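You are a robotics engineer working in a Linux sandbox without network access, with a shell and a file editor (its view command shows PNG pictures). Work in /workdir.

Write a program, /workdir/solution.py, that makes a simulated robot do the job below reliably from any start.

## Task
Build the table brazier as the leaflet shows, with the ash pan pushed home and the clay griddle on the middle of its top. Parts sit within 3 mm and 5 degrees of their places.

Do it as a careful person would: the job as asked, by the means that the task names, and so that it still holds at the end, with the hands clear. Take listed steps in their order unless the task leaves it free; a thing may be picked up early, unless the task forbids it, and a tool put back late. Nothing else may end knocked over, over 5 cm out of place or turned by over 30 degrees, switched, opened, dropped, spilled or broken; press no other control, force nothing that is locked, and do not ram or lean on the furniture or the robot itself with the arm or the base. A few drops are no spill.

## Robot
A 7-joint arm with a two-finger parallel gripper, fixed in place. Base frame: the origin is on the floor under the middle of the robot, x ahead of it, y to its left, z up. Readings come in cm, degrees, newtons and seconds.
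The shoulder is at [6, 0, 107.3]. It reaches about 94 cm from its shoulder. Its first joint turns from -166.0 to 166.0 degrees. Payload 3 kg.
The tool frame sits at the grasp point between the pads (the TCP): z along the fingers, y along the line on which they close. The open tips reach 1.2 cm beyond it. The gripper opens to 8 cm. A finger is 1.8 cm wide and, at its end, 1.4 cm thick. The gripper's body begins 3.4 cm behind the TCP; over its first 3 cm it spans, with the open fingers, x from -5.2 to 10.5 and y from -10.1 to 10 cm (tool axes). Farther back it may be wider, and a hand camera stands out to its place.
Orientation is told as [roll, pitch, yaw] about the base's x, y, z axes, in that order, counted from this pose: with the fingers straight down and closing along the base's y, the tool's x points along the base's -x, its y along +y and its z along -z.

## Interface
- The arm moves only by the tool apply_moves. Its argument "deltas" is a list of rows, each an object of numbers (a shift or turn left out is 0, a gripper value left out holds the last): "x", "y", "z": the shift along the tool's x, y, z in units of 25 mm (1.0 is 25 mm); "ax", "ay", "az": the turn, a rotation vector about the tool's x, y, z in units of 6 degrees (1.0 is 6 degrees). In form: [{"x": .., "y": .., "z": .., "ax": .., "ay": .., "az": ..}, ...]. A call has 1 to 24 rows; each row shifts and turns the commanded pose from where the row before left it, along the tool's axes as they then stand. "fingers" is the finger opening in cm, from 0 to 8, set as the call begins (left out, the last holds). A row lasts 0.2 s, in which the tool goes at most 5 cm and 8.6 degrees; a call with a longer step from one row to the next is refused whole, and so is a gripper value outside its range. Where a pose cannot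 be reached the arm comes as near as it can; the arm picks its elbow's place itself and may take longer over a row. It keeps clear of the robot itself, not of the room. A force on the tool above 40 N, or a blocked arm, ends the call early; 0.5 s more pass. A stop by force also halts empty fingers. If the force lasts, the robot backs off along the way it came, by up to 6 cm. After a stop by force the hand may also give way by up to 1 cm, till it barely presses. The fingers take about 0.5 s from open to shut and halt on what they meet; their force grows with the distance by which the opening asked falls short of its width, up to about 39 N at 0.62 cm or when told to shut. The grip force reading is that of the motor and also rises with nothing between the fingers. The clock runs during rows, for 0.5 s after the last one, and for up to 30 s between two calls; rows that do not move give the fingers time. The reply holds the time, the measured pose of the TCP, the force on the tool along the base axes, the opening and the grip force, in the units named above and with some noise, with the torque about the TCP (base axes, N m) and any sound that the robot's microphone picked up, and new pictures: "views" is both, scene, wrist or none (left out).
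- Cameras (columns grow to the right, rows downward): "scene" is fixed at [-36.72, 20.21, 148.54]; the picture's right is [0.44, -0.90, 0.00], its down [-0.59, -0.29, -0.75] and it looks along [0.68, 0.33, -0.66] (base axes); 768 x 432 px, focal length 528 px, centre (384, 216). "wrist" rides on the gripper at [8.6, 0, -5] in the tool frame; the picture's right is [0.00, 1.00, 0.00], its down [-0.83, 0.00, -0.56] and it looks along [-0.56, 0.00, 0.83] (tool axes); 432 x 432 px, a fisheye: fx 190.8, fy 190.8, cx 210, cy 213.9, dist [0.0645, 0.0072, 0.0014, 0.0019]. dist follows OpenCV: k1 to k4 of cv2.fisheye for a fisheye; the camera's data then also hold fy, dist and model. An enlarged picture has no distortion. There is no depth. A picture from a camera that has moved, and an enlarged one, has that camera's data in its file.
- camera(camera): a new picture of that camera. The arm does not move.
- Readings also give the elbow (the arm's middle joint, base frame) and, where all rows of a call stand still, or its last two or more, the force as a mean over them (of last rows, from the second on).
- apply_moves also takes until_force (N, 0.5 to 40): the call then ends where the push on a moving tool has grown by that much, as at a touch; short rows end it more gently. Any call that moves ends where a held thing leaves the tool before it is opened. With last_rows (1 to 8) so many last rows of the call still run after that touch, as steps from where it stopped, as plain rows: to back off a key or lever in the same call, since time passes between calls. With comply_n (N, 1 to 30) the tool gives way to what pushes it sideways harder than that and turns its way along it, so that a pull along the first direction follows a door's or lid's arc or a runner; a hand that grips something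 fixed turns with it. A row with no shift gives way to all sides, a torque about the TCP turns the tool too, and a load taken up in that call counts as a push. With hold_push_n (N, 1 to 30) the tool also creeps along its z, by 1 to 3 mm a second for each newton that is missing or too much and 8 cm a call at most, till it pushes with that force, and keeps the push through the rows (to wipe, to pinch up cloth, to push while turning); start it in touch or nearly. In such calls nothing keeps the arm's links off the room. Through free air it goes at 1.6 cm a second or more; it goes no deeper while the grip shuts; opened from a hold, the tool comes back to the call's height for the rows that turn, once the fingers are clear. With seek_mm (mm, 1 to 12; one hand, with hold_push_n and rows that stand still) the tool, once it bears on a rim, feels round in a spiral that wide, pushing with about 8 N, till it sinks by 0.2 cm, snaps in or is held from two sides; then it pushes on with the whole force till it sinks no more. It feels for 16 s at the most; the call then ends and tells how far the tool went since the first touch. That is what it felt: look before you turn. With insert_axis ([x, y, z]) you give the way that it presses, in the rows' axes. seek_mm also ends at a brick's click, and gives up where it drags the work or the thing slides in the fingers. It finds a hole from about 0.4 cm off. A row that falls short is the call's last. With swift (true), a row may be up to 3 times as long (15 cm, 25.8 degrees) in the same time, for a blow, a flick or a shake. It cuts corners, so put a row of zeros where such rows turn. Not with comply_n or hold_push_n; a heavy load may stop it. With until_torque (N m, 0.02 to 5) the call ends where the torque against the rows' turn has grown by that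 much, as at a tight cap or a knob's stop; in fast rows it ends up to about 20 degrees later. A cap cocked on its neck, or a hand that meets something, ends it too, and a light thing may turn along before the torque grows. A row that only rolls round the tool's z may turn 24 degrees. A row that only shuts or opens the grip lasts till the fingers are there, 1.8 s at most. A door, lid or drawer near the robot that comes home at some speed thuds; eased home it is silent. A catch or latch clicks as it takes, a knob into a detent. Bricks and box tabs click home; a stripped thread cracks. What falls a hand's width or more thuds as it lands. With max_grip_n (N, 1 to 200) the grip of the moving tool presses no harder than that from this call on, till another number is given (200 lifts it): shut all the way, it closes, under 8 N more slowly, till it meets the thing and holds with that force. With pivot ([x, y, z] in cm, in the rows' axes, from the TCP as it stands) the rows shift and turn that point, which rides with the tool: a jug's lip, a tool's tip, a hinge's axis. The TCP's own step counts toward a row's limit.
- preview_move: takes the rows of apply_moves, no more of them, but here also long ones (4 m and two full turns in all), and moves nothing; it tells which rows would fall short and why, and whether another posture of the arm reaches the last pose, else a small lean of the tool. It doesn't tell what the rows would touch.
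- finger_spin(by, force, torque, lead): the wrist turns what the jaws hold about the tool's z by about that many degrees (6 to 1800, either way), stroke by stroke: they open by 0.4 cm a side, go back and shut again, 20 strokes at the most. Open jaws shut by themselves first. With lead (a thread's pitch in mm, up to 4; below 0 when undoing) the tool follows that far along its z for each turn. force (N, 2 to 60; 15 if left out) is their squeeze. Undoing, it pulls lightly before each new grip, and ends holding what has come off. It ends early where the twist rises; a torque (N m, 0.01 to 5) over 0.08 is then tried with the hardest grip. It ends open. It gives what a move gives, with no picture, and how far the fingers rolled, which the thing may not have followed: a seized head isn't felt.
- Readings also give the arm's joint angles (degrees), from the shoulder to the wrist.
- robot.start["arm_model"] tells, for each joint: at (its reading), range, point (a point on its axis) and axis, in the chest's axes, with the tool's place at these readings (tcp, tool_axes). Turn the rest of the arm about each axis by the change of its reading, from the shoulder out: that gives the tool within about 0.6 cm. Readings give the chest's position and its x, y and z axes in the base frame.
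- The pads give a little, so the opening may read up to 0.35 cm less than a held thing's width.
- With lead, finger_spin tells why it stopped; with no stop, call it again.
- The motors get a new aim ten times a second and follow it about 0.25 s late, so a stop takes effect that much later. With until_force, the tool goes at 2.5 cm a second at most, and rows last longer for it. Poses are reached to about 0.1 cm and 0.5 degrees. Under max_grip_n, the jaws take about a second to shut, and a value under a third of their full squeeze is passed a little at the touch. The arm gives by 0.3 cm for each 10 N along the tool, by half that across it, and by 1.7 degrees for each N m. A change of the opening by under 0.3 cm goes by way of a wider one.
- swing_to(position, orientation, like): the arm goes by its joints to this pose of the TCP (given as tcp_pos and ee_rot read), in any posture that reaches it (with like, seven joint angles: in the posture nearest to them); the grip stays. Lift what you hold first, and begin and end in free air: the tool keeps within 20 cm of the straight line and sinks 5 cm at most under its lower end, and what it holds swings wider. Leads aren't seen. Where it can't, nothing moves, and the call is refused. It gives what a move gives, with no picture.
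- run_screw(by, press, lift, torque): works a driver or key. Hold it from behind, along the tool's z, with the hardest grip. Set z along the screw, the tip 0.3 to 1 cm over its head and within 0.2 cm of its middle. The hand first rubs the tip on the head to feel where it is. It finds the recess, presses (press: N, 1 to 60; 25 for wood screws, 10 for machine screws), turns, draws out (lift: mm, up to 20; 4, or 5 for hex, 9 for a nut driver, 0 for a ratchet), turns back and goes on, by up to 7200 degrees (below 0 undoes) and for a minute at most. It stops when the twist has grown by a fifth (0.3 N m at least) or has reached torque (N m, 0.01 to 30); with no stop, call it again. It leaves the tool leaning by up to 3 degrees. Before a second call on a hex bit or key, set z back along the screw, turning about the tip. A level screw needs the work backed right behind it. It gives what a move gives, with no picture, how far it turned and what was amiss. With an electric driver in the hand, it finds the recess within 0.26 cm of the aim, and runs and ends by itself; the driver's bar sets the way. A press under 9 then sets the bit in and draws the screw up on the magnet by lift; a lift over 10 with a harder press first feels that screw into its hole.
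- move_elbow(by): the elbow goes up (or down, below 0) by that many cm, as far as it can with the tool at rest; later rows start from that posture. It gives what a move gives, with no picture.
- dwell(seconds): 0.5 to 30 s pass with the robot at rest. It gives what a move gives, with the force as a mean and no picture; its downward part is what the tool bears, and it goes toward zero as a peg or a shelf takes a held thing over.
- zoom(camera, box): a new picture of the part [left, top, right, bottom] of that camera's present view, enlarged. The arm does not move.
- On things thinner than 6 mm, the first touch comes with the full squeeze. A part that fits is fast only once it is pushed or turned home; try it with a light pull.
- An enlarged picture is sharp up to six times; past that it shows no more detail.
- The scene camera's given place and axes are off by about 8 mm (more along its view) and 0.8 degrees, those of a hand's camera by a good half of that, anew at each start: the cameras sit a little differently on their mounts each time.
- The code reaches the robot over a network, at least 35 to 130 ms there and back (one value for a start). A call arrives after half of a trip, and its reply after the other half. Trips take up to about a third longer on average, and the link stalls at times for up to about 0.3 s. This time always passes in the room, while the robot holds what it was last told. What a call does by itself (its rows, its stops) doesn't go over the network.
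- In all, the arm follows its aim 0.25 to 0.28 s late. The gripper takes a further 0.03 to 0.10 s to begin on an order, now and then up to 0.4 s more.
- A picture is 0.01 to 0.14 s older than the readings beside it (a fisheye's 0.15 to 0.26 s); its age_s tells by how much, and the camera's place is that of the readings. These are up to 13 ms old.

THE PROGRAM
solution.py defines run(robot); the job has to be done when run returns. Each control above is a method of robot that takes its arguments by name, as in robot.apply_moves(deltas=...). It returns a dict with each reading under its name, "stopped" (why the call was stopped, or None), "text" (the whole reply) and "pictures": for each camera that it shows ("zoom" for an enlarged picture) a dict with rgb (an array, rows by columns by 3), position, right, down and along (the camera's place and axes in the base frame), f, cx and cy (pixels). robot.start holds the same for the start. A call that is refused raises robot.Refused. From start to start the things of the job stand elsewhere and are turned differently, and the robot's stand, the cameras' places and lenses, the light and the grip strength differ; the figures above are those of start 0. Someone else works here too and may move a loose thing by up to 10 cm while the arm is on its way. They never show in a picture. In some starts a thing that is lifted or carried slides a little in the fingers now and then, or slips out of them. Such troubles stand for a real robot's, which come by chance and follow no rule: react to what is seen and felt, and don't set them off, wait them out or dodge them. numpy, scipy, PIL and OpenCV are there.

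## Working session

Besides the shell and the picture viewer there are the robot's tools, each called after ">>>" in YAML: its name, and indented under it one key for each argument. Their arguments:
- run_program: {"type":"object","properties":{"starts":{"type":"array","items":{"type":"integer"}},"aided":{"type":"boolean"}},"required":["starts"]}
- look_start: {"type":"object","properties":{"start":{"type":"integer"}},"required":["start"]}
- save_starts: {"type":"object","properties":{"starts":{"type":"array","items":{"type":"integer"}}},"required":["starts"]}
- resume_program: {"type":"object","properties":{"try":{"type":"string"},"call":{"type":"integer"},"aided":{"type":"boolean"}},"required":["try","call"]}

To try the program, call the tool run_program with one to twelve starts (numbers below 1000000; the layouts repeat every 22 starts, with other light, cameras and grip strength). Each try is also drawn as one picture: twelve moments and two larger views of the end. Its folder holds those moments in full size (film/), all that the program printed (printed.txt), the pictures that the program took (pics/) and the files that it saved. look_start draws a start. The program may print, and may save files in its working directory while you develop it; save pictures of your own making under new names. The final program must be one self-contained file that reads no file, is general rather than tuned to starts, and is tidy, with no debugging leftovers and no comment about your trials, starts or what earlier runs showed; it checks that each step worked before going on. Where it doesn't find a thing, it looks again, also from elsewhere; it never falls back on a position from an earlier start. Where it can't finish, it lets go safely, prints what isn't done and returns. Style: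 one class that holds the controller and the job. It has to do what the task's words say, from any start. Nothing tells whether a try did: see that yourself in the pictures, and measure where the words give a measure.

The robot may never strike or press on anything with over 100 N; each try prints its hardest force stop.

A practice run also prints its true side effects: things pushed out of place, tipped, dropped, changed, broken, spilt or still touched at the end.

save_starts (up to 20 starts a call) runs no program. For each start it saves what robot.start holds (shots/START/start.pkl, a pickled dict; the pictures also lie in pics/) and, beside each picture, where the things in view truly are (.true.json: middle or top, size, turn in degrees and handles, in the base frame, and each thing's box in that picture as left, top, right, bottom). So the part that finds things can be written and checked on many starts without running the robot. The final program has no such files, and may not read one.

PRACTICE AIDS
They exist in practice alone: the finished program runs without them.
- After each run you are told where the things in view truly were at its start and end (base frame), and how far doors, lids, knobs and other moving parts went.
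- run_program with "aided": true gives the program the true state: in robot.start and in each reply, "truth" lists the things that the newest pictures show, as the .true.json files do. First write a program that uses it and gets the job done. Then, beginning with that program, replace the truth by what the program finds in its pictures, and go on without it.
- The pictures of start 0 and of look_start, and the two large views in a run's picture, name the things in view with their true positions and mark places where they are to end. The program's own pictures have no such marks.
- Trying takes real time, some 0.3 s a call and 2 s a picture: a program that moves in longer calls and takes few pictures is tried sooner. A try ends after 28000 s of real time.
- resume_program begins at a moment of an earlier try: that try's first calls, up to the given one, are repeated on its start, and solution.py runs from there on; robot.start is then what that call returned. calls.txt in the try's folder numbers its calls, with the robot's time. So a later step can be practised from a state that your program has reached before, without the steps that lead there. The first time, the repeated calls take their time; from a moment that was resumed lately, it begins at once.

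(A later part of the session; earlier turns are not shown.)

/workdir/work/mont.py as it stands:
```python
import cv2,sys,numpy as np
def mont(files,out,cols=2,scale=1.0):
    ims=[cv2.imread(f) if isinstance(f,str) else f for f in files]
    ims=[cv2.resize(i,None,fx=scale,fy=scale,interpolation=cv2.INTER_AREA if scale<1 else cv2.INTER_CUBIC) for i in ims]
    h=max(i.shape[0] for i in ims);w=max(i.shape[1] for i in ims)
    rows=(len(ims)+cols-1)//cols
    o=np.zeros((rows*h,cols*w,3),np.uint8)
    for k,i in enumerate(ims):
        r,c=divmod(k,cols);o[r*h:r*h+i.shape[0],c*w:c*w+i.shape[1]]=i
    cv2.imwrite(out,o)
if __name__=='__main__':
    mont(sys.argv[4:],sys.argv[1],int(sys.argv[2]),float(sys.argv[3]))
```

```bash
cd /workdir; ls; ls src work runs; cat src/a_head.py src/b_shape.py src/c_parts.py
```

```text
pics
runs
shots
solution.py
src
start0
work
runs:
002_start3
004_start13
005_start0
006_start35
007_start20
008_start0
008_start10
008_start13
008_start14
008_start18
008_start2
008_start20
008_start21
008_start3
008_start4
008_start6
008_start8

src:
a_head.py
b_shape.py
c_parts.py
d_vision.py
e_arm.py

work:
a1.py
a2.py
cal004.pkl
cal006.pkl
cols.py
crops.py
dev.py
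e1.py
g1.py
g2.py
g3.py
g4.py
geo.py
layouts.py
lib0.py
m1.png
mont.py
show.py
survey_rec.py
"""Builds the table brazier.

Every part is found by fitting its shape to the hand camera's pictures, once on the
table and once more in the fingers, and is then brought home under force control.
Lengths are in cm, angles in degrees, poses are 4 x 4 matrices in the robot's frame.
"""
from itertools import product
from types import SimpleNamespace as Record

import cv2
import numpy as np
from scipy.spatial.transform import Rotation

X, Y, Z = np.eye(3)


# ---------------------------------------------------------------- poses

def shift(x=0.0, y=0.0, z=0.0):
    pose = np.eye(4)
    pose[:3, 3] = x, y, z
    return pose


def turn(axis, degrees):
    pose = np.eye(4)
    pose[:3, :3] = cv2.Rodrigues(np.radians(degrees) * np.asarray(axis, float))[0]
    return pose


def nudge(step):
    """The pose of a shift (cm) and a rotation vector (radians)."""
    pose = shift(*step[:3])
    pose[:3, :3] = cv2.Rodrigues(np.array(step[3:], float))[0]
    return pose


def inverse(pose):
    back = np.eye(4)
    back[:3, :3] = pose[:3, :3].T
    back[:3, 3] = -pose[:3, 3] @ pose[:3, :3]
    return back


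def carry(pose, points):
    return np.asarray(points, float) @ pose[:3, :3].T + pose[:3, 3]


def rotation_vector(matrix):
    return Rotation.from_matrix(matrix[:3, :3]).as_rotvec()


def gap(a, b):
    """Distance and angle between two poses."""
    between = inverse(a) @ b
    return np.linalg.norm(between[:3, 3]), np.degrees(np.linalg.norm(rotation_vector(between)))


def heading(vector):
    return np.degrees(np.arctan2(vector[1], vector[0]))


def slant(vector):
    """Angle between a unit vector and straight up."""
    return np.degrees(np.arccos(np.clip(vector[2], -1, 1)))


def wrap(degrees):
    return (degrees + 180) % 360 - 180


def unit(vector):
    return vector / np.maximum(np.linalg.norm(vector, axis=-1, keepdims=True), 1e-9)


# ---------------------------------------------------------------- shapes

ANY, BLUE, RED, CLAY, IRON, METAL, PAPER = range(7)


def rectangle(x0, x1, y0, y1):
    return [(x0, y0), (x1, y0), (x1, y1), (x0, y1)]


def circle(x, y, radius, sides=16):
    angles = np.arange(sides) * 2 * np.pi / sides
    return np.c_[x + radius * np.cos(angles), y + radius * np.sin(angles)]


def prism(outline, low, high, tint, place=np.eye(4), holes=(), ends=(0, 1), blocks=None):
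    """An outline (anticlockwise) drawn out along z: its edges, and boxes that fill it.

    An edge is its two ends and the normals of its two faces. `ends` tells which of the
    lower and upper rims stand free.
    """
    edges = []
    for ring in [np.array(outline, float)] + [np.array(hole, float)[::-1] for hole in holes]:
        along = unit(np.roll(ring, -1, 0) - ring)
        outward = np.c_[along[:, 1], -along[:, 0], np.zeros(len(ring))]
        for i, corner in enumerate(ring):
            following = ring[(i + 1) % len(ring)]
            for end in ends:
                height = high if end else low
                edges.append([(*corner, height), (*following, height), outward[i], Z if end else -Z])
            if np.cross(outward[i - 1], outward[i])[2] > 0 and high - low > 0.5:
                edges.append([(*corner, low), (*corner, high), outward[i - 1], outward[i]])
    edges = np.array(edges, float) @ place[:3, :3].T
    edges[:, :2] += place[:3, 3]
    if blocks is None:
        (x0, y0), (x1, y1) = np.min(outline, 0), np.max(outline, 0)
        blocks = [(x0, x1, y0, y1)]
    corners = [carry(place, [(x0, y0, low), (x1, y1, high)]) for x0, x1, y0, y1 in blocks]
    return Record(edges=edges, tint=tint, boxes=[(c.min(0), c.max(0)) for c in corners])


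def block(x0, x1, y0, y1, z0, z1, tint, **options):
    return prism(rectangle(x0, x1, y0, y1), z0, z1, tint, **options)


def shape(*solids, spacing=0.3):
    """A part: points along its edges, to fit to pictures, and boxes, to hide things and to avoid."""
    rows, tints, owners = [], [], []
    for number, solid in enumerate(solids):
        for start, end, first, second in solid.edges:
            count = max(1, int(round(np.linalg.norm(end - start) / spacing)))
            for fraction in (np.arange(count) + 0.5) / count:
                rows.append([start + fraction * (end - start), unit(end - start), first, second])
            tints += [solid.tint] * count
            owners += [number] * count
    rows = np.array(rows)
    return Record(points=rows[:, 0], tangents=rows[:, 1], first=rows[:, 2], second=rows[:, 3],
                  tints=np.array(tints), owners=np.array(owners),
                  boxes=np.array([box for solid in solids for box in solid.boxes]),
                  box_owners=np.array([n for n, solid in enumerate(solids) for _ in solid.boxes]))


# ---------------------------------------------------------------- the kit

FLOOR, POST_TOP, PIN_TOP = 1.8, 10.9, 11.9     # heights on the base, from the table
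GROOVE = 6.6                                   # from the base's middle to a wall's plane
WALL_HEIGHT, LEDGE = 9.0, 3.8                  # from a wall's lower edge
HANDLE_OUT, HANDLE_UP = 1.7, 6.8
RACK_FLOOR, RACK_SLOTS = 0.8, (-6.0, -2.75, 0.45, 5.05)
FRAME_HEIGHT = 2.1
UPRIGHT = turn(X, 90)
QUARTERS = [turn(Z, angle) for angle in (0, 90, 180, 270)]


def fourfold(corner):
    return [tuple(carry(quarter, (*point, 0))[:2]) for quarter in QUARTERS for point in corner]


def rounded_square(half, radius):
    return fourfold(circle(half - radius, half - radius, radius, 8)[:3])


def base_shape():
    """Origin on the table amid the posts; the apron points along -y."""
    plate = rounded_square(7.8, 0.8)
    plate[9:9] = [(-5, -7.8), (-5, -10.5), (5, -10.5), (5, -7.8)]
    solids = [prism(plate, 1.2, FLOOR - 0.02, IRON, blocks=[(-7.8, 7.8, -7.8, 7.8), (-5, 5, -10.5, -7.8)])]
    for quarter in QUARTERS:
        solids += [block(5.8, 7.39, 5.8, 7.39, FLOOR, POST_TOP - 0.01, IRON, place=quarter, ends=(1,)),
                   prism(circle(6.95, 6.95, 0.3, 12), POST_TOP, PIN_TOP - 0.12, ANY, place=quarter, ends=(1,))]
    return shape(*solids)


def wall_shape(tint, notch=False, handle=False):
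    """Origin amid the lower edge, z up, y towards the outside."""
    plate = [(6, 0), (6.3, 0.6), (6.3, WALL_HEIGHT), (-6.3, WALL_HEIGHT), (-6.3, 0.6), (-6, 0)]
    blocks = None
    if notch:
        plate += [(-4.3, 0), (-4.3, 3), (4.3, 3), (4.3, 0)]
        blocks = [(-6.3, 6.3, 3, WALL_HEIGHT), (-6.3, -4.3, 0, 3), (4.3, 6.3, 0, 3)]
    solids = [prism(plate, -0.1, 0.1, tint, place=UPRIGHT, blocks=blocks)]
    if handle:
        rod = circle(0, 0, 0.2, 12)
        solids += [block(-4, 4, -1.5, -0.1, LEDGE - 0.25, LEDGE, tint),
                   prism(rod, -2.1, 2.1, METAL, place=shift(0, HANDLE_OUT, HANDLE_UP) @ turn(Y, 90), ends=())]
        solids += [prism(rod, 0.1, 1.3, METAL, place=shift(x, 0, HANDLE_UP) @ turn(X, -90), ends=())
                   for x in (-2.5, 2.5)]
    return shape(*solids)


def pan_shape():
    """Origin under the middle of the front plate's back; the tray lies along +y."""
    return shape(block(-3.98, 3.98, 0, 12.03, 0, 2.32, METAL), block(-4.8, 4.8, -0.22, 0, 0, 3.4, RED),
                 block(-0.65, 0.65, -2.72, -0.22, 0.5, 2.48, CLAY))


def grate_shape():
    """The fin stands along x."""
    slots = [rectangle(x - 0.4, x + 0.4, y, y + 4.2) for x in np.arange(-3, 4) * 1.5 for y in (-5, 0.8)]
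    return shape(prism(fourfold([(6.3, 5.65), (5.65, 5.65), (5.65, 6.3)]), 0, 0.4, IRON, holes=slots),
                 block(-1.3, 1.3, -0.48, 0.48, 0.4, 3, IRON, ends=(1,)), spacing=0.4)


def frame_shape():
    holes = [rounded_square(5.2, 0.3)] + [circle(x, y, 0.4, 12) for x, y in fourfold([(6.95, 6.95)])]
    bands = [(-7.8, 7.8, 5.2, 7.8), (-7.8, 7.8, -7.8, -5.2), (5.2, 7.8, -5.2, 5.2), (-7.8, -5.2, -5.2, 5.2)]
    return shape(prism(rounded_square(7.8, 0.5), 0, 0.3, RED, holes=holes, blocks=bands),
                 *[block(5.32, 7.68, -0.28, 0.28, 0.3, FRAME_HEIGHT - 0.03, RED, place=quarter, ends=(1,))
                   for quarter in QUARTERS])


def griddle_shape():
    """The lugs stand on the x axis."""
    dish = [(-x, x, -y, y) for x, y in ((8.0, 2.1), (7.1, 4.2), (5.8, 5.8), (4.2, 7.1), (2.1, 8.0))]
    return shape(prism(circle(0, 0, 8.3, 90), 1.25, 1.28, CLAY, blocks=dish),
                 *[block(7.25, 8.1, -1.5, 1.5, 1.3, 2.95, CLAY, place=half, ends=(1,)) for half in QUARTERS[::2]])


def rack_shape():
    ribs = [block(-7.46, 7.46, y + side - 0.28, y + side + 0.28, RACK_FLOOR, 2.2, ANY, ends=(1,))
            for y in RACK_SLOTS for side in (-0.48, 0.48)]
    return shape(block(-7.5, 7.5, -8, 8, 0, RACK_FLOOR, ANY), *ribs, spacing=0.6)


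def leaflet_shape():
    """Origin amid the lower edge; the board lies in the x-y plane and faces +z."""
    return shape(block(-21, 21, 0, 30, -0.3, 0, PAPER), spacing=1.0)


SHAPES = {"base": base_shape(), "pierced wall": wall_shape(ANY), "handle wall": wall_shape(BLUE, handle=True),
          "draught wall": wall_shape(RED, notch=True), "ash pan": pan_shape(), "grate": grate_shape(),
          "pot frame": frame_shape(), "griddle": griddle_shape(), "rack": rack_shape(),
          "leaflet": leaflet_shape()}
LEAFLET_LEAN = 62
```

```bash
cd /workdir; cat src/d_vision.py src/e_arm.py
```

```text
# ---------------------------------------------------------------- pictures

def ramp(value, none, full):
    return np.clip((value - none) / (full - none), 0, 1)


def tint_maps(rgb):
    """For each tint, how well the colours go with it, from 0 to 1."""
    logs = np.log(rgb + 6.0)
    red, yellow = logs[..., 0] - logs[..., 1], logs[..., 1] - logs[..., 2]
    light = rgb.mean(-1)
    grey = ramp(red, 0.30, 0.18) * ramp(red, -0.25, -0.12) * ramp(yellow, 0.24, 0.14)
    maps = {ANY: np.ones_like(red),
            BLUE: ramp(-red - yellow, 0.25, 0.55),
            RED: ramp(red - yellow, 0.30, 0.55) * ramp(red, 0.45, 0.7),
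            CLAY: ramp(red, 0.30, 0.42) * ramp(red - yellow, 0.65, 0.45) * ramp(red - yellow, -0.15, 0.0),
            IRON: grey * ramp(light, 165, 125),
            METAL: np.maximum(grey, 0.35),
            PAPER: ramp(yellow, 0.19, 0.12) * ramp(np.abs(red), 0.25, 0.15) * ramp(light, 120, 160)}
    return np.stack([maps[tint] for tint in sorted(maps)], -1).astype(np.float32)


def project(view, points):
    """Pixels of points that are given in the camera's frame."""
    x, y, z = np.moveaxis(points, -1, 0)
    if view.dist is None:
        scale = view.f / np.maximum(z, 1e-3)
    else:
        radius = np.maximum(np.hypot(x, y), 1e-9)
        angle = np.arctan2(radius, z)
        scale = view.f * angle * np.polyval([*view.dist[::-1], 1], angle * angle) / radius
    return np.stack([view.cx + scale * x, view.cy + scale * y], -1)


def in_picture(view, points, pixels, margin):
    height, width = view.rgb.shape[:2]
    u, v = np.moveaxis(pixels, -1, 0)
    inside = (u > margin) & (v > margin) & (u < width - margin - 1) & (v < height - margin - 1)
    return inside & (points[..., 2] > view.cone * np.linalg.norm(points, axis=-1))


def sample(image, pixels):
    pixels = pixels.astype(np.float32)
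    return cv2.remap(image, pixels[..., 0], pixels[..., 1], cv2.INTER_LINEAR,
                     borderMode=cv2.BORDER_REPLICATE)


def crossed(boxes, eye, points):
    """For each point and box: does the box stand between the point and the eye?"""
    ray = (eye - points).astype(np.float32)
    ray[np.abs(ray) < 1e-6] = 1e-6
    enter, leave = np.float32(0.004), np.float32(1)
    for axis in range(3):
        a, b = ((boxes[:, side, axis].astype(np.float32) - points[:, axis, None].astype(np.float32))
                / ray[:, axis, None] for side in (0, 1))
        enter, leave = np.maximum(enter, np.minimum(a, b)), np.minimum(leave, np.maximum(a, b))
    return enter < leave


def hidden(points, eye, screens):
    """Which points the screens (pairs of pose and boxes) hide from the eye."""
    result = np.zeros(len(points), bool)
    for pose, boxes in screens:
        back = inverse(pose)
        result |= crossed(boxes, carry(back, eye), carry(back, points)).any(1)
    return result


def outline(view, camera, part, pose, screens):
    """The points of a part that make up its outline in a view: numbers, pixels, outward normals."""
    to_camera = inverse(camera) @ pose
    eye = inverse(to_camera)[:3, 3]
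    sight = eye - part.points
    faces = (np.sum(sight * part.first, 1) > 0) != (np.sum(sight * part.second, 1) > 0)
    index = np.flatnonzero(faces)
    points = carry(to_camera, part.points[index])
    index = index[in_picture(view, points, project(view, points), 4)]
    covered = crossed(part.boxes, eye, part.points[index]) & (part.owners[index, None] != part.box_owners)
    index = index[~covered.any(1)]
    index = index[~hidden(carry(pose, part.points[index]), camera[:3, 3], screens)]
    points = part.points[index]
    pixels = project(view, carry(to_camera, points))
    along = project(view, carry(to_camera, points + 0.02 * part.tangents[index])) - pixels
    normals = unit(along[:, ::-1] * (1, -1))
    out = np.cross(part.tangents[index], unit(sight[index]))
    out *= np.sign(np.sum(out * (part.first[index] + part.second[index]), 1))[:, None]
    step = np.sum((project(view, carry(to_camera, points + 0.02 * unit(out))) - pixels) * normals, 1)
    return index, pixels, normals * np.sign(step)[:, None], np.maximum(np.abs(step) / 0.02, 1e-3)


def find_edges(view, pixels, normals, tints, reach):
    """Looks across an outline for the step from the part's tint to another.

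    Gives each step's offset along the normal (pixels) and how clear it is (0 to 1).
    """
    span = int(np.ceil(min(reach.max(), 60))) + 4
    steps = np.arange(-span, span + 1.0)
    lines = pixels[:, None] + steps[None, :, None] * normals[:, None]
    side = 1.2 * (normals[:, ::-1] * (1, -1))[:, None]
    colours = sum(sample(view.rgb, lines + k * side) for k in (-1, 0, 1)) / 3
    own = np.take_along_axis(tint_maps(colours), tints[:, None, None], 2)[..., 0]
    slope = np.linalg.norm(colours[:, 2:] - colours[:, :-2], axis=2)
    before, here, after = slope[:, 1:-3], slope[:, 2:-2], slope[:, 3:-1]
    inner = np.maximum(own[:, :-6], own[:, 1:-5])
    outer = np.where((tints == ANY)[:, None], 0.5, np.minimum(own[:, 6:], own[:, 5:-1]))
    clear = here ** 2 / (here ** 2 + 18.0 ** 2) * inner * (1 - 0.6 * outer)
    clear *= (here >= before) & (here > after)
    offsets = steps[3:-3] + 0.5 * (before - after) / np.minimum(before + after - 2 * here, -1e-6)
    near = np.exp(-(steps[3:-3] / reach[:, None]) ** 2) * (np.abs(steps[3:-3]) <= reach[:, None] + 1)
    best = np.argmax(clear * near * np.sqrt(here), 1)[:, None]
    pick = lambda values: np.take_along_axis(values, best, 1)[:, 0]
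    return np.clip(pick(offsets), -span, span), pick(clear * (near > 0))


def match(view, camera, part, pose, screens, reach):
    """Pairs a part's outline with the edges in a view, up to `reach` cm from it."""
    index, pixels, normals, scale = outline(view, camera, part, pose, screens + [view.hand])
    if len(index) < 3:
        return None
    offsets, clear = find_edges(view, pixels, normals, part.tints[index], np.maximum(reach * scale, 2.5))
    return Record(index=index, pixels=pixels, normals=normals, scale=scale, offsets=offsets, clear=clear)


def support(views, part, pose, screens):
    """The share of a part's visible outline that lies on edges, and the number of points in that outline."""
    found = [match(view, view.camera, part, pose, screens, 0.1) for view in views]
    hits = [(m.clear > 0.12) & (np.abs(m.offsets) < np.maximum(1.1, 0.06 * m.scale)) for m in found if m]
    hits = np.concatenate(hits + [[False]])
    return float(hits.mean()), len(hits)


def fit(views, part, pose, freedom, reaches, screens, pivot=None, lens_freedom=None):
    """Moves a part until its outline lies on the edges in the views.

    `freedom` tells how far (cm, degrees) it may well be off along and about the axes of `pivot`.
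    With `lens_freedom`, the camera's seat on the hand is corrected too. Gives both results.
    """
    pivot = pose if pivot is None else pivot
    spread = np.r_[freedom, np.zeros(6) if lens_freedom is None else lens_freedom]
    stiffness = 1 / np.maximum(spread * np.tile(np.repeat([1, np.pi / 180], 3), 2), 1e-6) ** 2
    local, state = inverse(pivot) @ pose, np.zeros(12)
    for reach in reaches:
        pose = pivot @ nudge(state[:6]) @ local
        square, pull = np.diag(stiffness), -stiffness * state
        for view in views:
            camera = view.camera @ nudge(state[6:])
            m = match(view, camera, part, pose, screens, reach)
            if m is None:
                continue
            world = carry(pose, part.points[m.index])
            points = carry(inverse(camera), world)
            slope = np.stack([np.sum((project(view, points + 1e-3 * axis) - m.pixels) * m.normals, 1)
                              for axis in np.eye(3)], 1) / 1e-3
            own = slope @ camera[:3, :3].T @ pivot[:3, :3]
            lever = carry(inverse(pivot), world) - state[:3]
            rows = np.c_[own, np.cross(lever, own), -slope, -np.cross(points, slope)]
            weight = m.clear / (1 + (m.offsets / np.maximum(0.5 * reach * m.scale, 0.8)) ** 2) ** 2
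            weight /= 1 + (0.02 * m.scale) ** 2
            square += rows.T @ (rows * weight[:, None])
            pull += rows.T @ (weight * m.offsets)
        state += np.linalg.solve(square, pull)
    return pivot @ nudge(state[:6]) @ local, nudge(state[6:])


def stencil(part, rest):
    """Points inside a part as it rests, with their tints, and points in the air close around it."""
    inside, tints = [], []
    for (low, high), owner in zip(part.boxes, part.box_owners):
        tint = part.tints[part.owners == owner][0]
        counts = np.maximum(1, np.round((high - low) / 0.7)).astype(int)
        lattice = np.stack(np.meshgrid(*[(np.arange(n) + 0.5) / n for n in counts]), -1).reshape(-1, 3)
        if tint != ANY:
            inside.append(carry(rest, low + lattice * (high - low)))
            tints += [tint] * len(lattice)
    inside, tints = np.concatenate(inside), np.array(tints)
    ring = 1.1 * np.array([X, Y, -X, -Y])
    around = (inside[:, None] + ring).reshape(-1, 3)
    free = np.ones(len(around), bool)
    for height in (-0.6, 0, 0.6):
        local = carry(inverse(rest), around + height * Z)[:, None]
        free &= ~np.all((local > part.boxes[:, 0] - 0.4) & (local < part.boxes[:, 1] + 0.4), 2).any(1)
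    weights = np.r_[np.full(len(inside), 1 / len(inside)), np.full(free.sum(), -0.7 / free.sum())]
    return np.r_[inside, around[free]], np.r_[tints, np.repeat(tints, 4)[free]], weights


def likely_poses(views, part, rest, yaws, centre, radius, count):
    """Places round `centre` at which the views agree on a part's tints, the best first."""
    cell, storey = 0.4, 0.8
    points, tints, weights = stencil(part, rest)
    low = points[:, 2] < 12
    points, tints, weights = points[low], tints[low], weights[low]
    half = int(np.linalg.norm(points[:, :2], axis=1).max() / cell) + 2
    cells = int(radius / cell)
    line = np.arange(-cells - half, cells + half + 1) * cell
    storeys = (points[:, 2] // storey).astype(int)
    layers = []
    for number in np.unique(storeys):
        grid = np.stack(np.meshgrid(line, line, points[storeys == number, 2].mean()), -1)[:, :, 0] + centre
        total, seen = 0.3 * np.log(0.3), 0.3
        for view in views:
            local = carry(inverse(view.camera), grid)
            pixels = project(view, local)
            free = (in_picture(view, local, pixels, 1) & (local[..., 1] < 0.3 * local[..., 2]))[..., None]
            total, seen = total + free * np.log(0.1 + tint_maps(sample(view.rgb, pixels))), seen + free
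        agreed = (np.exp(total / seen) - 0.1).astype(np.float32)
        layers += [(agreed[..., tint].copy(), (storeys == number) & (tints == tint))
                   for tint in np.unique(tints[storeys == number])]
    peaks = []
    for yaw in yaws:
        spots = np.round(carry(turn(Z, yaw), points)[:, :2] / cell).astype(int) + half
        score = 0
        for layer, chosen in layers:
            mask = np.zeros((2 * half + 1, 2 * half + 1), np.float32)
            np.add.at(mask, (spots[chosen, 1], spots[chosen, 0]), weights[chosen])
            score = score + cv2.matchTemplate(layer, mask, cv2.TM_CCORR)
        for row, column in np.argwhere((score == cv2.dilate(score, np.ones((5, 5)))) & (score > 0.08)):
            place = centre + cell * np.array([column - cells, row - cells, 0])
            peaks.append((score[row, column], yaw, place))
    kept = []
    for score, yaw, place in sorted(peaks, key=lambda peak: -peak[0]):
        if all(np.linalg.norm(place - other) > 1.5 or abs(wrap(yaw - angle)) > 16 for angle, other in kept):
            kept.append((yaw, place))
            if len(kept) == count:
                break
    return [shift(*place) @ turn(Z, yaw) @ rest for yaw, place in kept]


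# ---------------------------------------------------------------- arm and hand

DOWN = turn(Y, 180)                            # the tool with its fingers straight down
TIP = 1.15                                     # how far the finger tips reach beyond the TCP
CAMERA_MOUNT = shift(8.62, 0, -5.04) @ turn(Y, -34.27) @ turn(Z, 90)
HAND = np.array([[(-2.3, -10.2, -6), (2.3, 10.2, -3.4)], [(-3.1, -10.2, -10.5), (3.1, 10.2, -6)],
                 [(-5.3, -1.8, -8.8), (-2, 1.8, -3.9)], [(6.9, -1.4, -9), (10.6, 1.4, -4.6)],
                 [(3, -0.7, -10.2), (7, 0.7, -6.5)], [(-4.5, -9.5, -15), (4.5, 10.2, -10.5)]])


def hand_boxes(opening):
    """The hand's body and fingers in the tool frame."""
    half = opening / 2
    finger = np.array([[(-0.9, half, -0.9), (0.9, half + 1.4, TIP)],
                       [(-1.05, half + 0.4, -3.4), (1.05, half + 2.3, -0.9)]])
    return np.concatenate([HAND, finger, np.sort(finger * (1, -1, 1), axis=1)])


def blocks_at(pose, boxes):
    """Boxes as rows of centre, three axes and half sizes."""
    rows = np.empty((len(boxes), 5, 3))
    rows[:, 0], rows[:, 1:4], rows[:, 4] = carry(pose, boxes.mean(1)), pose[:3, :3].T, np.ptp(boxes, axis=1) / 2
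    return rows


def clearance(these, those):
    """The least gap between two sets of blocks, below zero if they overlap (separating axes)."""
    radius = np.linalg.norm(these[:, None, 4], axis=2) + np.linalg.norm(those[:, 4], axis=1)
    i, j = np.nonzero(np.linalg.norm(these[:, None, 0] - those[:, 0], axis=2) < radius + 4)
    if not len(i):
        return 4.0
    a, b = these[i], those[j]
    mixed = np.cross(a[:, 1:4, None], b[:, None, 1:4]).reshape(-1, 9, 3)
    axes = np.concatenate([a[:, 1:4], b[:, 1:4], unit(mixed + 1e-7 * a[:, 1:2])], 1)
    width = sum(np.abs(axes @ c[:, 1:4].transpose(0, 2, 1)) @ c[:, 4, :, None] for c in (a, b))
    apart = np.abs(axes @ (a[:, 0] - b[:, 0])[:, :, None]) - width
    return min(4.0, float(apart.max(1).min()))


def lowest(blocks):
    return float(np.min(blocks[:, 0, 2] - np.sum(np.abs(blocks[:, 1:4, 2]) * blocks[:, 4], 1)))


def arm_from(start):
    """The arm's joints in the robot's frame, from the readings at the start."""
    model, chest = start["arm_model"], np.array(start["chest position"])
    tool = shift(*(chest + model["tcp"]))
    tool[:3, :3] = Rotation.from_matrix(np.transpose(model["tool_axes"])).as_matrix()
    return Record(at=np.radians(model["at"]), limits=np.radians(model["range"]).T, tool=tool,
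                  points=chest + model["point"], axes=unit(np.array(model["axis"])))


def forward(arm, joints):
    """For rows of joint angles (radians): tool poses, and each joint's point and axis."""
    frame = np.tile(np.eye(4), (len(joints), 1, 1))
    points, axes = np.empty((2, len(joints), 7, 3))
    for n, (point, axis) in enumerate(zip(arm.points, arm.axes)):
        points[:, n], axes[:, n] = frame[:, :3, :3] @ point + frame[:, :3, 3], frame[:, :3, :3] @ axis
        angle = (joints[:, n] - arm.at[n])[:, None, None]
        skew = np.cross(np.eye(3), axis)
        step = np.tile(np.eye(4), (len(joints), 1, 1))
        step[:, :3, :3] += np.sin(angle) * skew + (1 - np.cos(angle)) * (skew @ skew)
        step[:, :3, 3] = point - step[:, :3, :3] @ point
        frame = frame @ step
    return frame @ arm.tool, points, axes


def postures(arm, poses, seeds=None):
    """Joint angles with the elbow up for these tool poses, and for each the room left (degrees).

    The room is the least distance of a joint from its end or of the elbow from straight;
    it is below zero where the pose is out of reach.
    """
    poses = np.reshape(poses, (-1, 4, 4))
    low, high = arm.limits.copy()
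    low[3], low[5] = np.radians(27), np.radians(-20)
    if seeds is None:
        bearing = heading((poses[:, :3, 3] - 12 * poses[:, :3, 2] - arm.points[0]).T)
        level = Rotation.from_matrix(poses[:, :3, :3] @ DOWN[:3, :3]).as_quat()
        yaw = 2 * np.degrees(np.arctan2(level[:, 2], level[:, 3]))
        seeds = np.tile([0.0, 25, 0, 100, 0, 60, 0], (len(poses), 1))
        seeds[:, 0], seeds[:, 6] = bearing, wrap(bearing - yaw + 45) - 45
        seeds = np.radians(seeds)
    joints = np.array(np.broadcast_to(seeds, (len(poses), 7)))
    for sweep in range(40):
        reached, points, axes = forward(arm, joints)
        twist = Rotation.from_matrix(poses[:, :3, :3] @ reached[:, :3, :3].transpose(0, 2, 1)).as_rotvec()
        error = np.c_[poses[:, :3, 3] - reached[:, :3, 3], 30 * twist]
        jacobian = np.concatenate([np.cross(axes, reached[:, None, :3, 3] - points), 30 * axes], 2)
        wish = 0.3 * (np.exp(-5 * (joints - low)) - np.exp(-5 * (high - joints)))
        wish[:, 2] -= 0.3 * joints[:, 2]
        wish *= sweep < 30
        square = jacobian.transpose(0, 2, 1) @ jacobian + np.eye(6) * (8 if sweep < 12 else 0.5)
        rest = error[..., None] - jacobian.transpose(0, 2, 1) @ wish[..., None]
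        step = wish + (jacobian @ np.linalg.solve(square, rest))[..., 0]
        step /= np.maximum(1, np.abs(step).max(1, keepdims=True) / 0.35)
        joints = np.clip(joints + step, low, high)
    room = np.degrees(np.minimum(joints - low, high - joints).min(1))
    return joints, np.where(np.linalg.norm(error, axis=1) < 0.05, room, -1.0)


def wrist_blocks(arm, joints):
    """Blocks round the forearm and the wrist."""
    _, (points,), (axes,) = forward(arm, joints[None])
    outward = unit(points[6] - points[5] - axes[6] * np.dot(points[6] - points[5], axes[6]))
    return np.array([[points[5] + 4.2 * outward, outward, axes[5], axes[6], (9.4, 5.5, 6)],
                     [points[5] - 14 * axes[4], axes[4], axes[5], np.cross(axes[4], axes[5]), (18, 10, 5)]])
```

```bash
cd /workdir; cat work/dev.py work/survey_rec.py work/layouts.py work/a2.py
```

```text
import sys,pickle,glob,os
sys.path.insert(0,'/workdir/work')
from mont import mont
def load(*names):
    g={}
    src=''.join(open(f).read() for f in sorted(glob.glob('/workdir/src/*.py')) if not names or os.path.basename(f)[0] in names)
    exec(compile(src,'src','exec'),g)
    return g
import pickle
def run(robot):
    st={'r':robot.start}; log=[]
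    arm=arm_from(robot.start)
    def tool():
        T=shift(*st['r']['tcp_pos']);T[:3,:3]=Rotation.from_euler('xyz',st['r']['ee_rot'],degrees=True).as_matrix();return T@DOWN
    def send(path,**kw):
        cur=tool();rows=[]
        for T in path:
            d=inverse(cur)@T;cur=T
            rows.append(dict(zip(('x','y','z','ax','ay','az'),map(float,np.r_[d[:3,3]/2.5,np.degrees(rotation_vector(d))/6]))))
        rows+=[{'x':0.0}]
        while rows:
            st['r']=robot.apply_moves(deltas=rows[:24],**(kw if len(rows)<=24 else {}));rows=rows[24:]
    def travel(T,tag):
        q0=np.radians(st['r']['joint angles']);(q1,),room=postures(arm,T)
        F=forward(arm,np.linspace(q0,q1,50))[0]
        n=int(max(sum(max(gap(a,b)[0]/3.5,gap(a,b)[1]/7) for a,b in zip(F,F[1:])),1))+2
        path=list(forward(arm,np.linspace(q0,q1,n+1))[0][1:-1])+[T]
        send(path,views='wrist')
        print(tag,'room',room.round(),'gap',np.round(gap(tool(),T),2),np.degrees(q1).round(),st['r']['joint angles'],st['r']['t'])
        keep(st['r'],tag)
    def keep(r,tag):
        for k,v in r['pictures'].items(): log.append(dict(v,kind=k,tag=tag,grip=st['r']['grip_width'],tcp=st['r']['tcp_pos'],rpy=st['r']['ee_rot']))
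    def stance(target,d,az,el,off=25):
        b=heading(target-arm.points[0])+az
        return shift(*target)@turn(Z,b)@turn(Y,el+off-90)@DOWN@turn(Y,-off)@shift(0,0,-d)@turn(Y,off)@shift(*-CAMERA_MOUNT[:3,3])
    def zoom(P,tag):
        w=st['r']['pictures']['wrist']
        C=shift(*w['position']);C[:3,:3]=np.c_[w['right'],w['down'],w['along']]
        px=project(Record(**w),carry(inverse(C),P));c=(px.min(0)+px.max(0))/2;h=np.ptp(px,axis=0).max()/2+8
        try: keep(robot.zoom(camera='wrist',box=[int(np.clip(a,0,432)) for a in (*(c-h),*(c+h))]),tag)
        except robot.Refused as e: print('refused',e,c,h)
    sc=robot.start['pictures']['scene'];aim=sc['position']+sc['along']*(74-sc['position'][2])/sc['along'][2]
    print('aim',aim)
    b=heading(aim-arm.points[0])
    travel(shift(6,0,112)@turn(Z,b)@shift(50,0,0)@DOWN,'over')
    tr=[t for t in st['r']['truth'] if t['name']=='brazier base'][0]
    B=shift(*tr['centre'][:2],74)@turn(Z,tr['yaw'])@shift(0,1.4,0)
    box=carry(B,[(x,y,z) for x in(-7.8,7.8) for y in(-7.8,7.8) for z in(1,12)])
    for k,(d,az,el) in enumerate([(23,80,62),(22,0,85),(26,0,48),(23,-80,62)]):
        travel(stance(carry(B,(0,0,7)),d,az,el),f'cal{k}');zoom(box,f'cal{k}')
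    for k,(p,d,az,el) in enumerate([((20,2,0),30,-45,75),((32,8,0),34,0,60),((20,4,0),31,45,68)]):
        travel(stance(carry(B,p),d,az,el),f'sur{k}')
    pickle.dump((log,st['r']['truth'],robot.start['arm_model']),open('log.pkl','wb'))
import json,pickle,glob
from dev import *
def truths():
    out={}
    for s in range(28):
        for c in('scene','wrist'):
            for t in json.load(open(f'/workdir/shots/{s}/pics/000_{c}.true.json'))['things']:
                L=out.setdefault(s%22,[])
                if not any(u['name']==t['name'] and np.linalg.norm(np.subtract(u['centre'],t['centre']))<1 for u in L): L.append(t)
    return out
import numpy as np
if __name__=='__main__':
    for s,L in truths().items():
        n=[t['name'] for t in L]
        print(s,[k for k in ('brazier base','wall rack','brazier leaflet','pot frame','clay griddle','fire grate') if k not in n])
def world(s,g):
    globals().update({k:v for k,v in g.items() if not k.startswith('__')})
    L=truths()[s];W=[]
    for t in L:
        c=t['centre'];T=shift(c[0],c[1],74)@turn(Z,t['yaw']);n=t['name']
        if n.endswith('wall'):
            tilt=t['tilt'] if t['tilt']>45 else 0
            P=shift(*c)@turn(Z,t['yaw'])@turn(X,tilt)@shift(0,-.2*(n[0]=='h'),-4.5)
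        elif n=='ash pan': P=T@shift(0,-4.65,0)
        elif n=='brazier base': P=T@shift(0,1.4,0);n='base'
        elif n in('fire grate','clay griddle','wall rack'): P=T;n=n.split()[1]
        elif n=='pot frame': P=T
        else: continue
        W.append(Record(kind=n,pose=P,part=SHAPES[n]))
    k={w.kind:w for w in W}
    def add(n,P): W.append(Record(kind=n,pose=P,part=SHAPES[n]));k[n]=W[-1]
    if 'rack' not in k: add('rack',k['draught wall'].pose@shift(0,6.1,-.8))
    if 'base' not in k: add('base',{9:shift(23.5,50.5,74),15:shift(51.4,25.2,74)@turn(Z,-45)@shift(0,1.4,0),20:None}[s] if s!=20 else B20())
    add('leaflet',k['base'].pose@shift(3,20.25,0)@turn(X,62))
    return W,k
def B20(): return shift(37.6,45.7,74)@turn(Z,-45)@shift(0,1.4,0)
exec(open('a1.py').read().split('for s in range(22)')[0])
def topdown(W,B,extra=(),k=6):
    im=np.full((int(55*k),int(75*k),3),255,np.uint8)
    def px(P): P=carry(inverse(B),P);return np.c_[(P[:,0]+25)*k,(32-P[:,1])*k].astype(np.int32)
    def draw(b,c):
        for r in b:
            C=np.array([r[0]+(np.array(sg)*r[4])@r[1:4] for sg in product((-1,1),repeat=3)])
            cv2.polylines(im,[cv2.convexHull(px(C))],True,c,1)
    for w in W: draw(blocks_at(w.pose,w.part.boxes),(255,0,0) if w.kind=='handle wall' else (0,0,0))
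    for b in extra: draw(b,(0,0,255))
    for r in(76,82): 
        c=px(np.array([[6,0,74.]]))[0];cv2.circle(im,tuple(map(int,c)),int(r*k),(0,160,0),1)
    return im
if __name__=='__main__':
  ims=[]
  for s in (0,1,4,8,10,14,17,18,20,21,3,12):
    W,k=layouts.world(s,g);ex=[]
    for w in W:
        if w.kind=='handle wall' and slant(w.pose[:3,2])>45:
            O=[o for o in W if o is not w and o.kind!='pierced wall' and not(o.kind=='handle wall' and slant(o.pose[:3,2])<45)]
            for y in(0,180):
                T=w.pose@bar(y,0,0);q,room=postures(arm,T);hb=blocks_at(T,hand_boxes(2))
                print(s,y,room.round(0),[(o.kind,round(c,1)) for o in O if (c:=clearance(hb,blocks_at(o.pose,o.part.boxes)))<1],round(lowest(hb[:6])-74,1),end=' | ')
            print()
            ex.append(hb[:4])
    im=topdown(W,k['base'].pose,ex);cv2.putText(im,str(s),(5,25),0,1,(0,0,0),2);ims.append(im)
  mont(ims,'m1.png',4)
```

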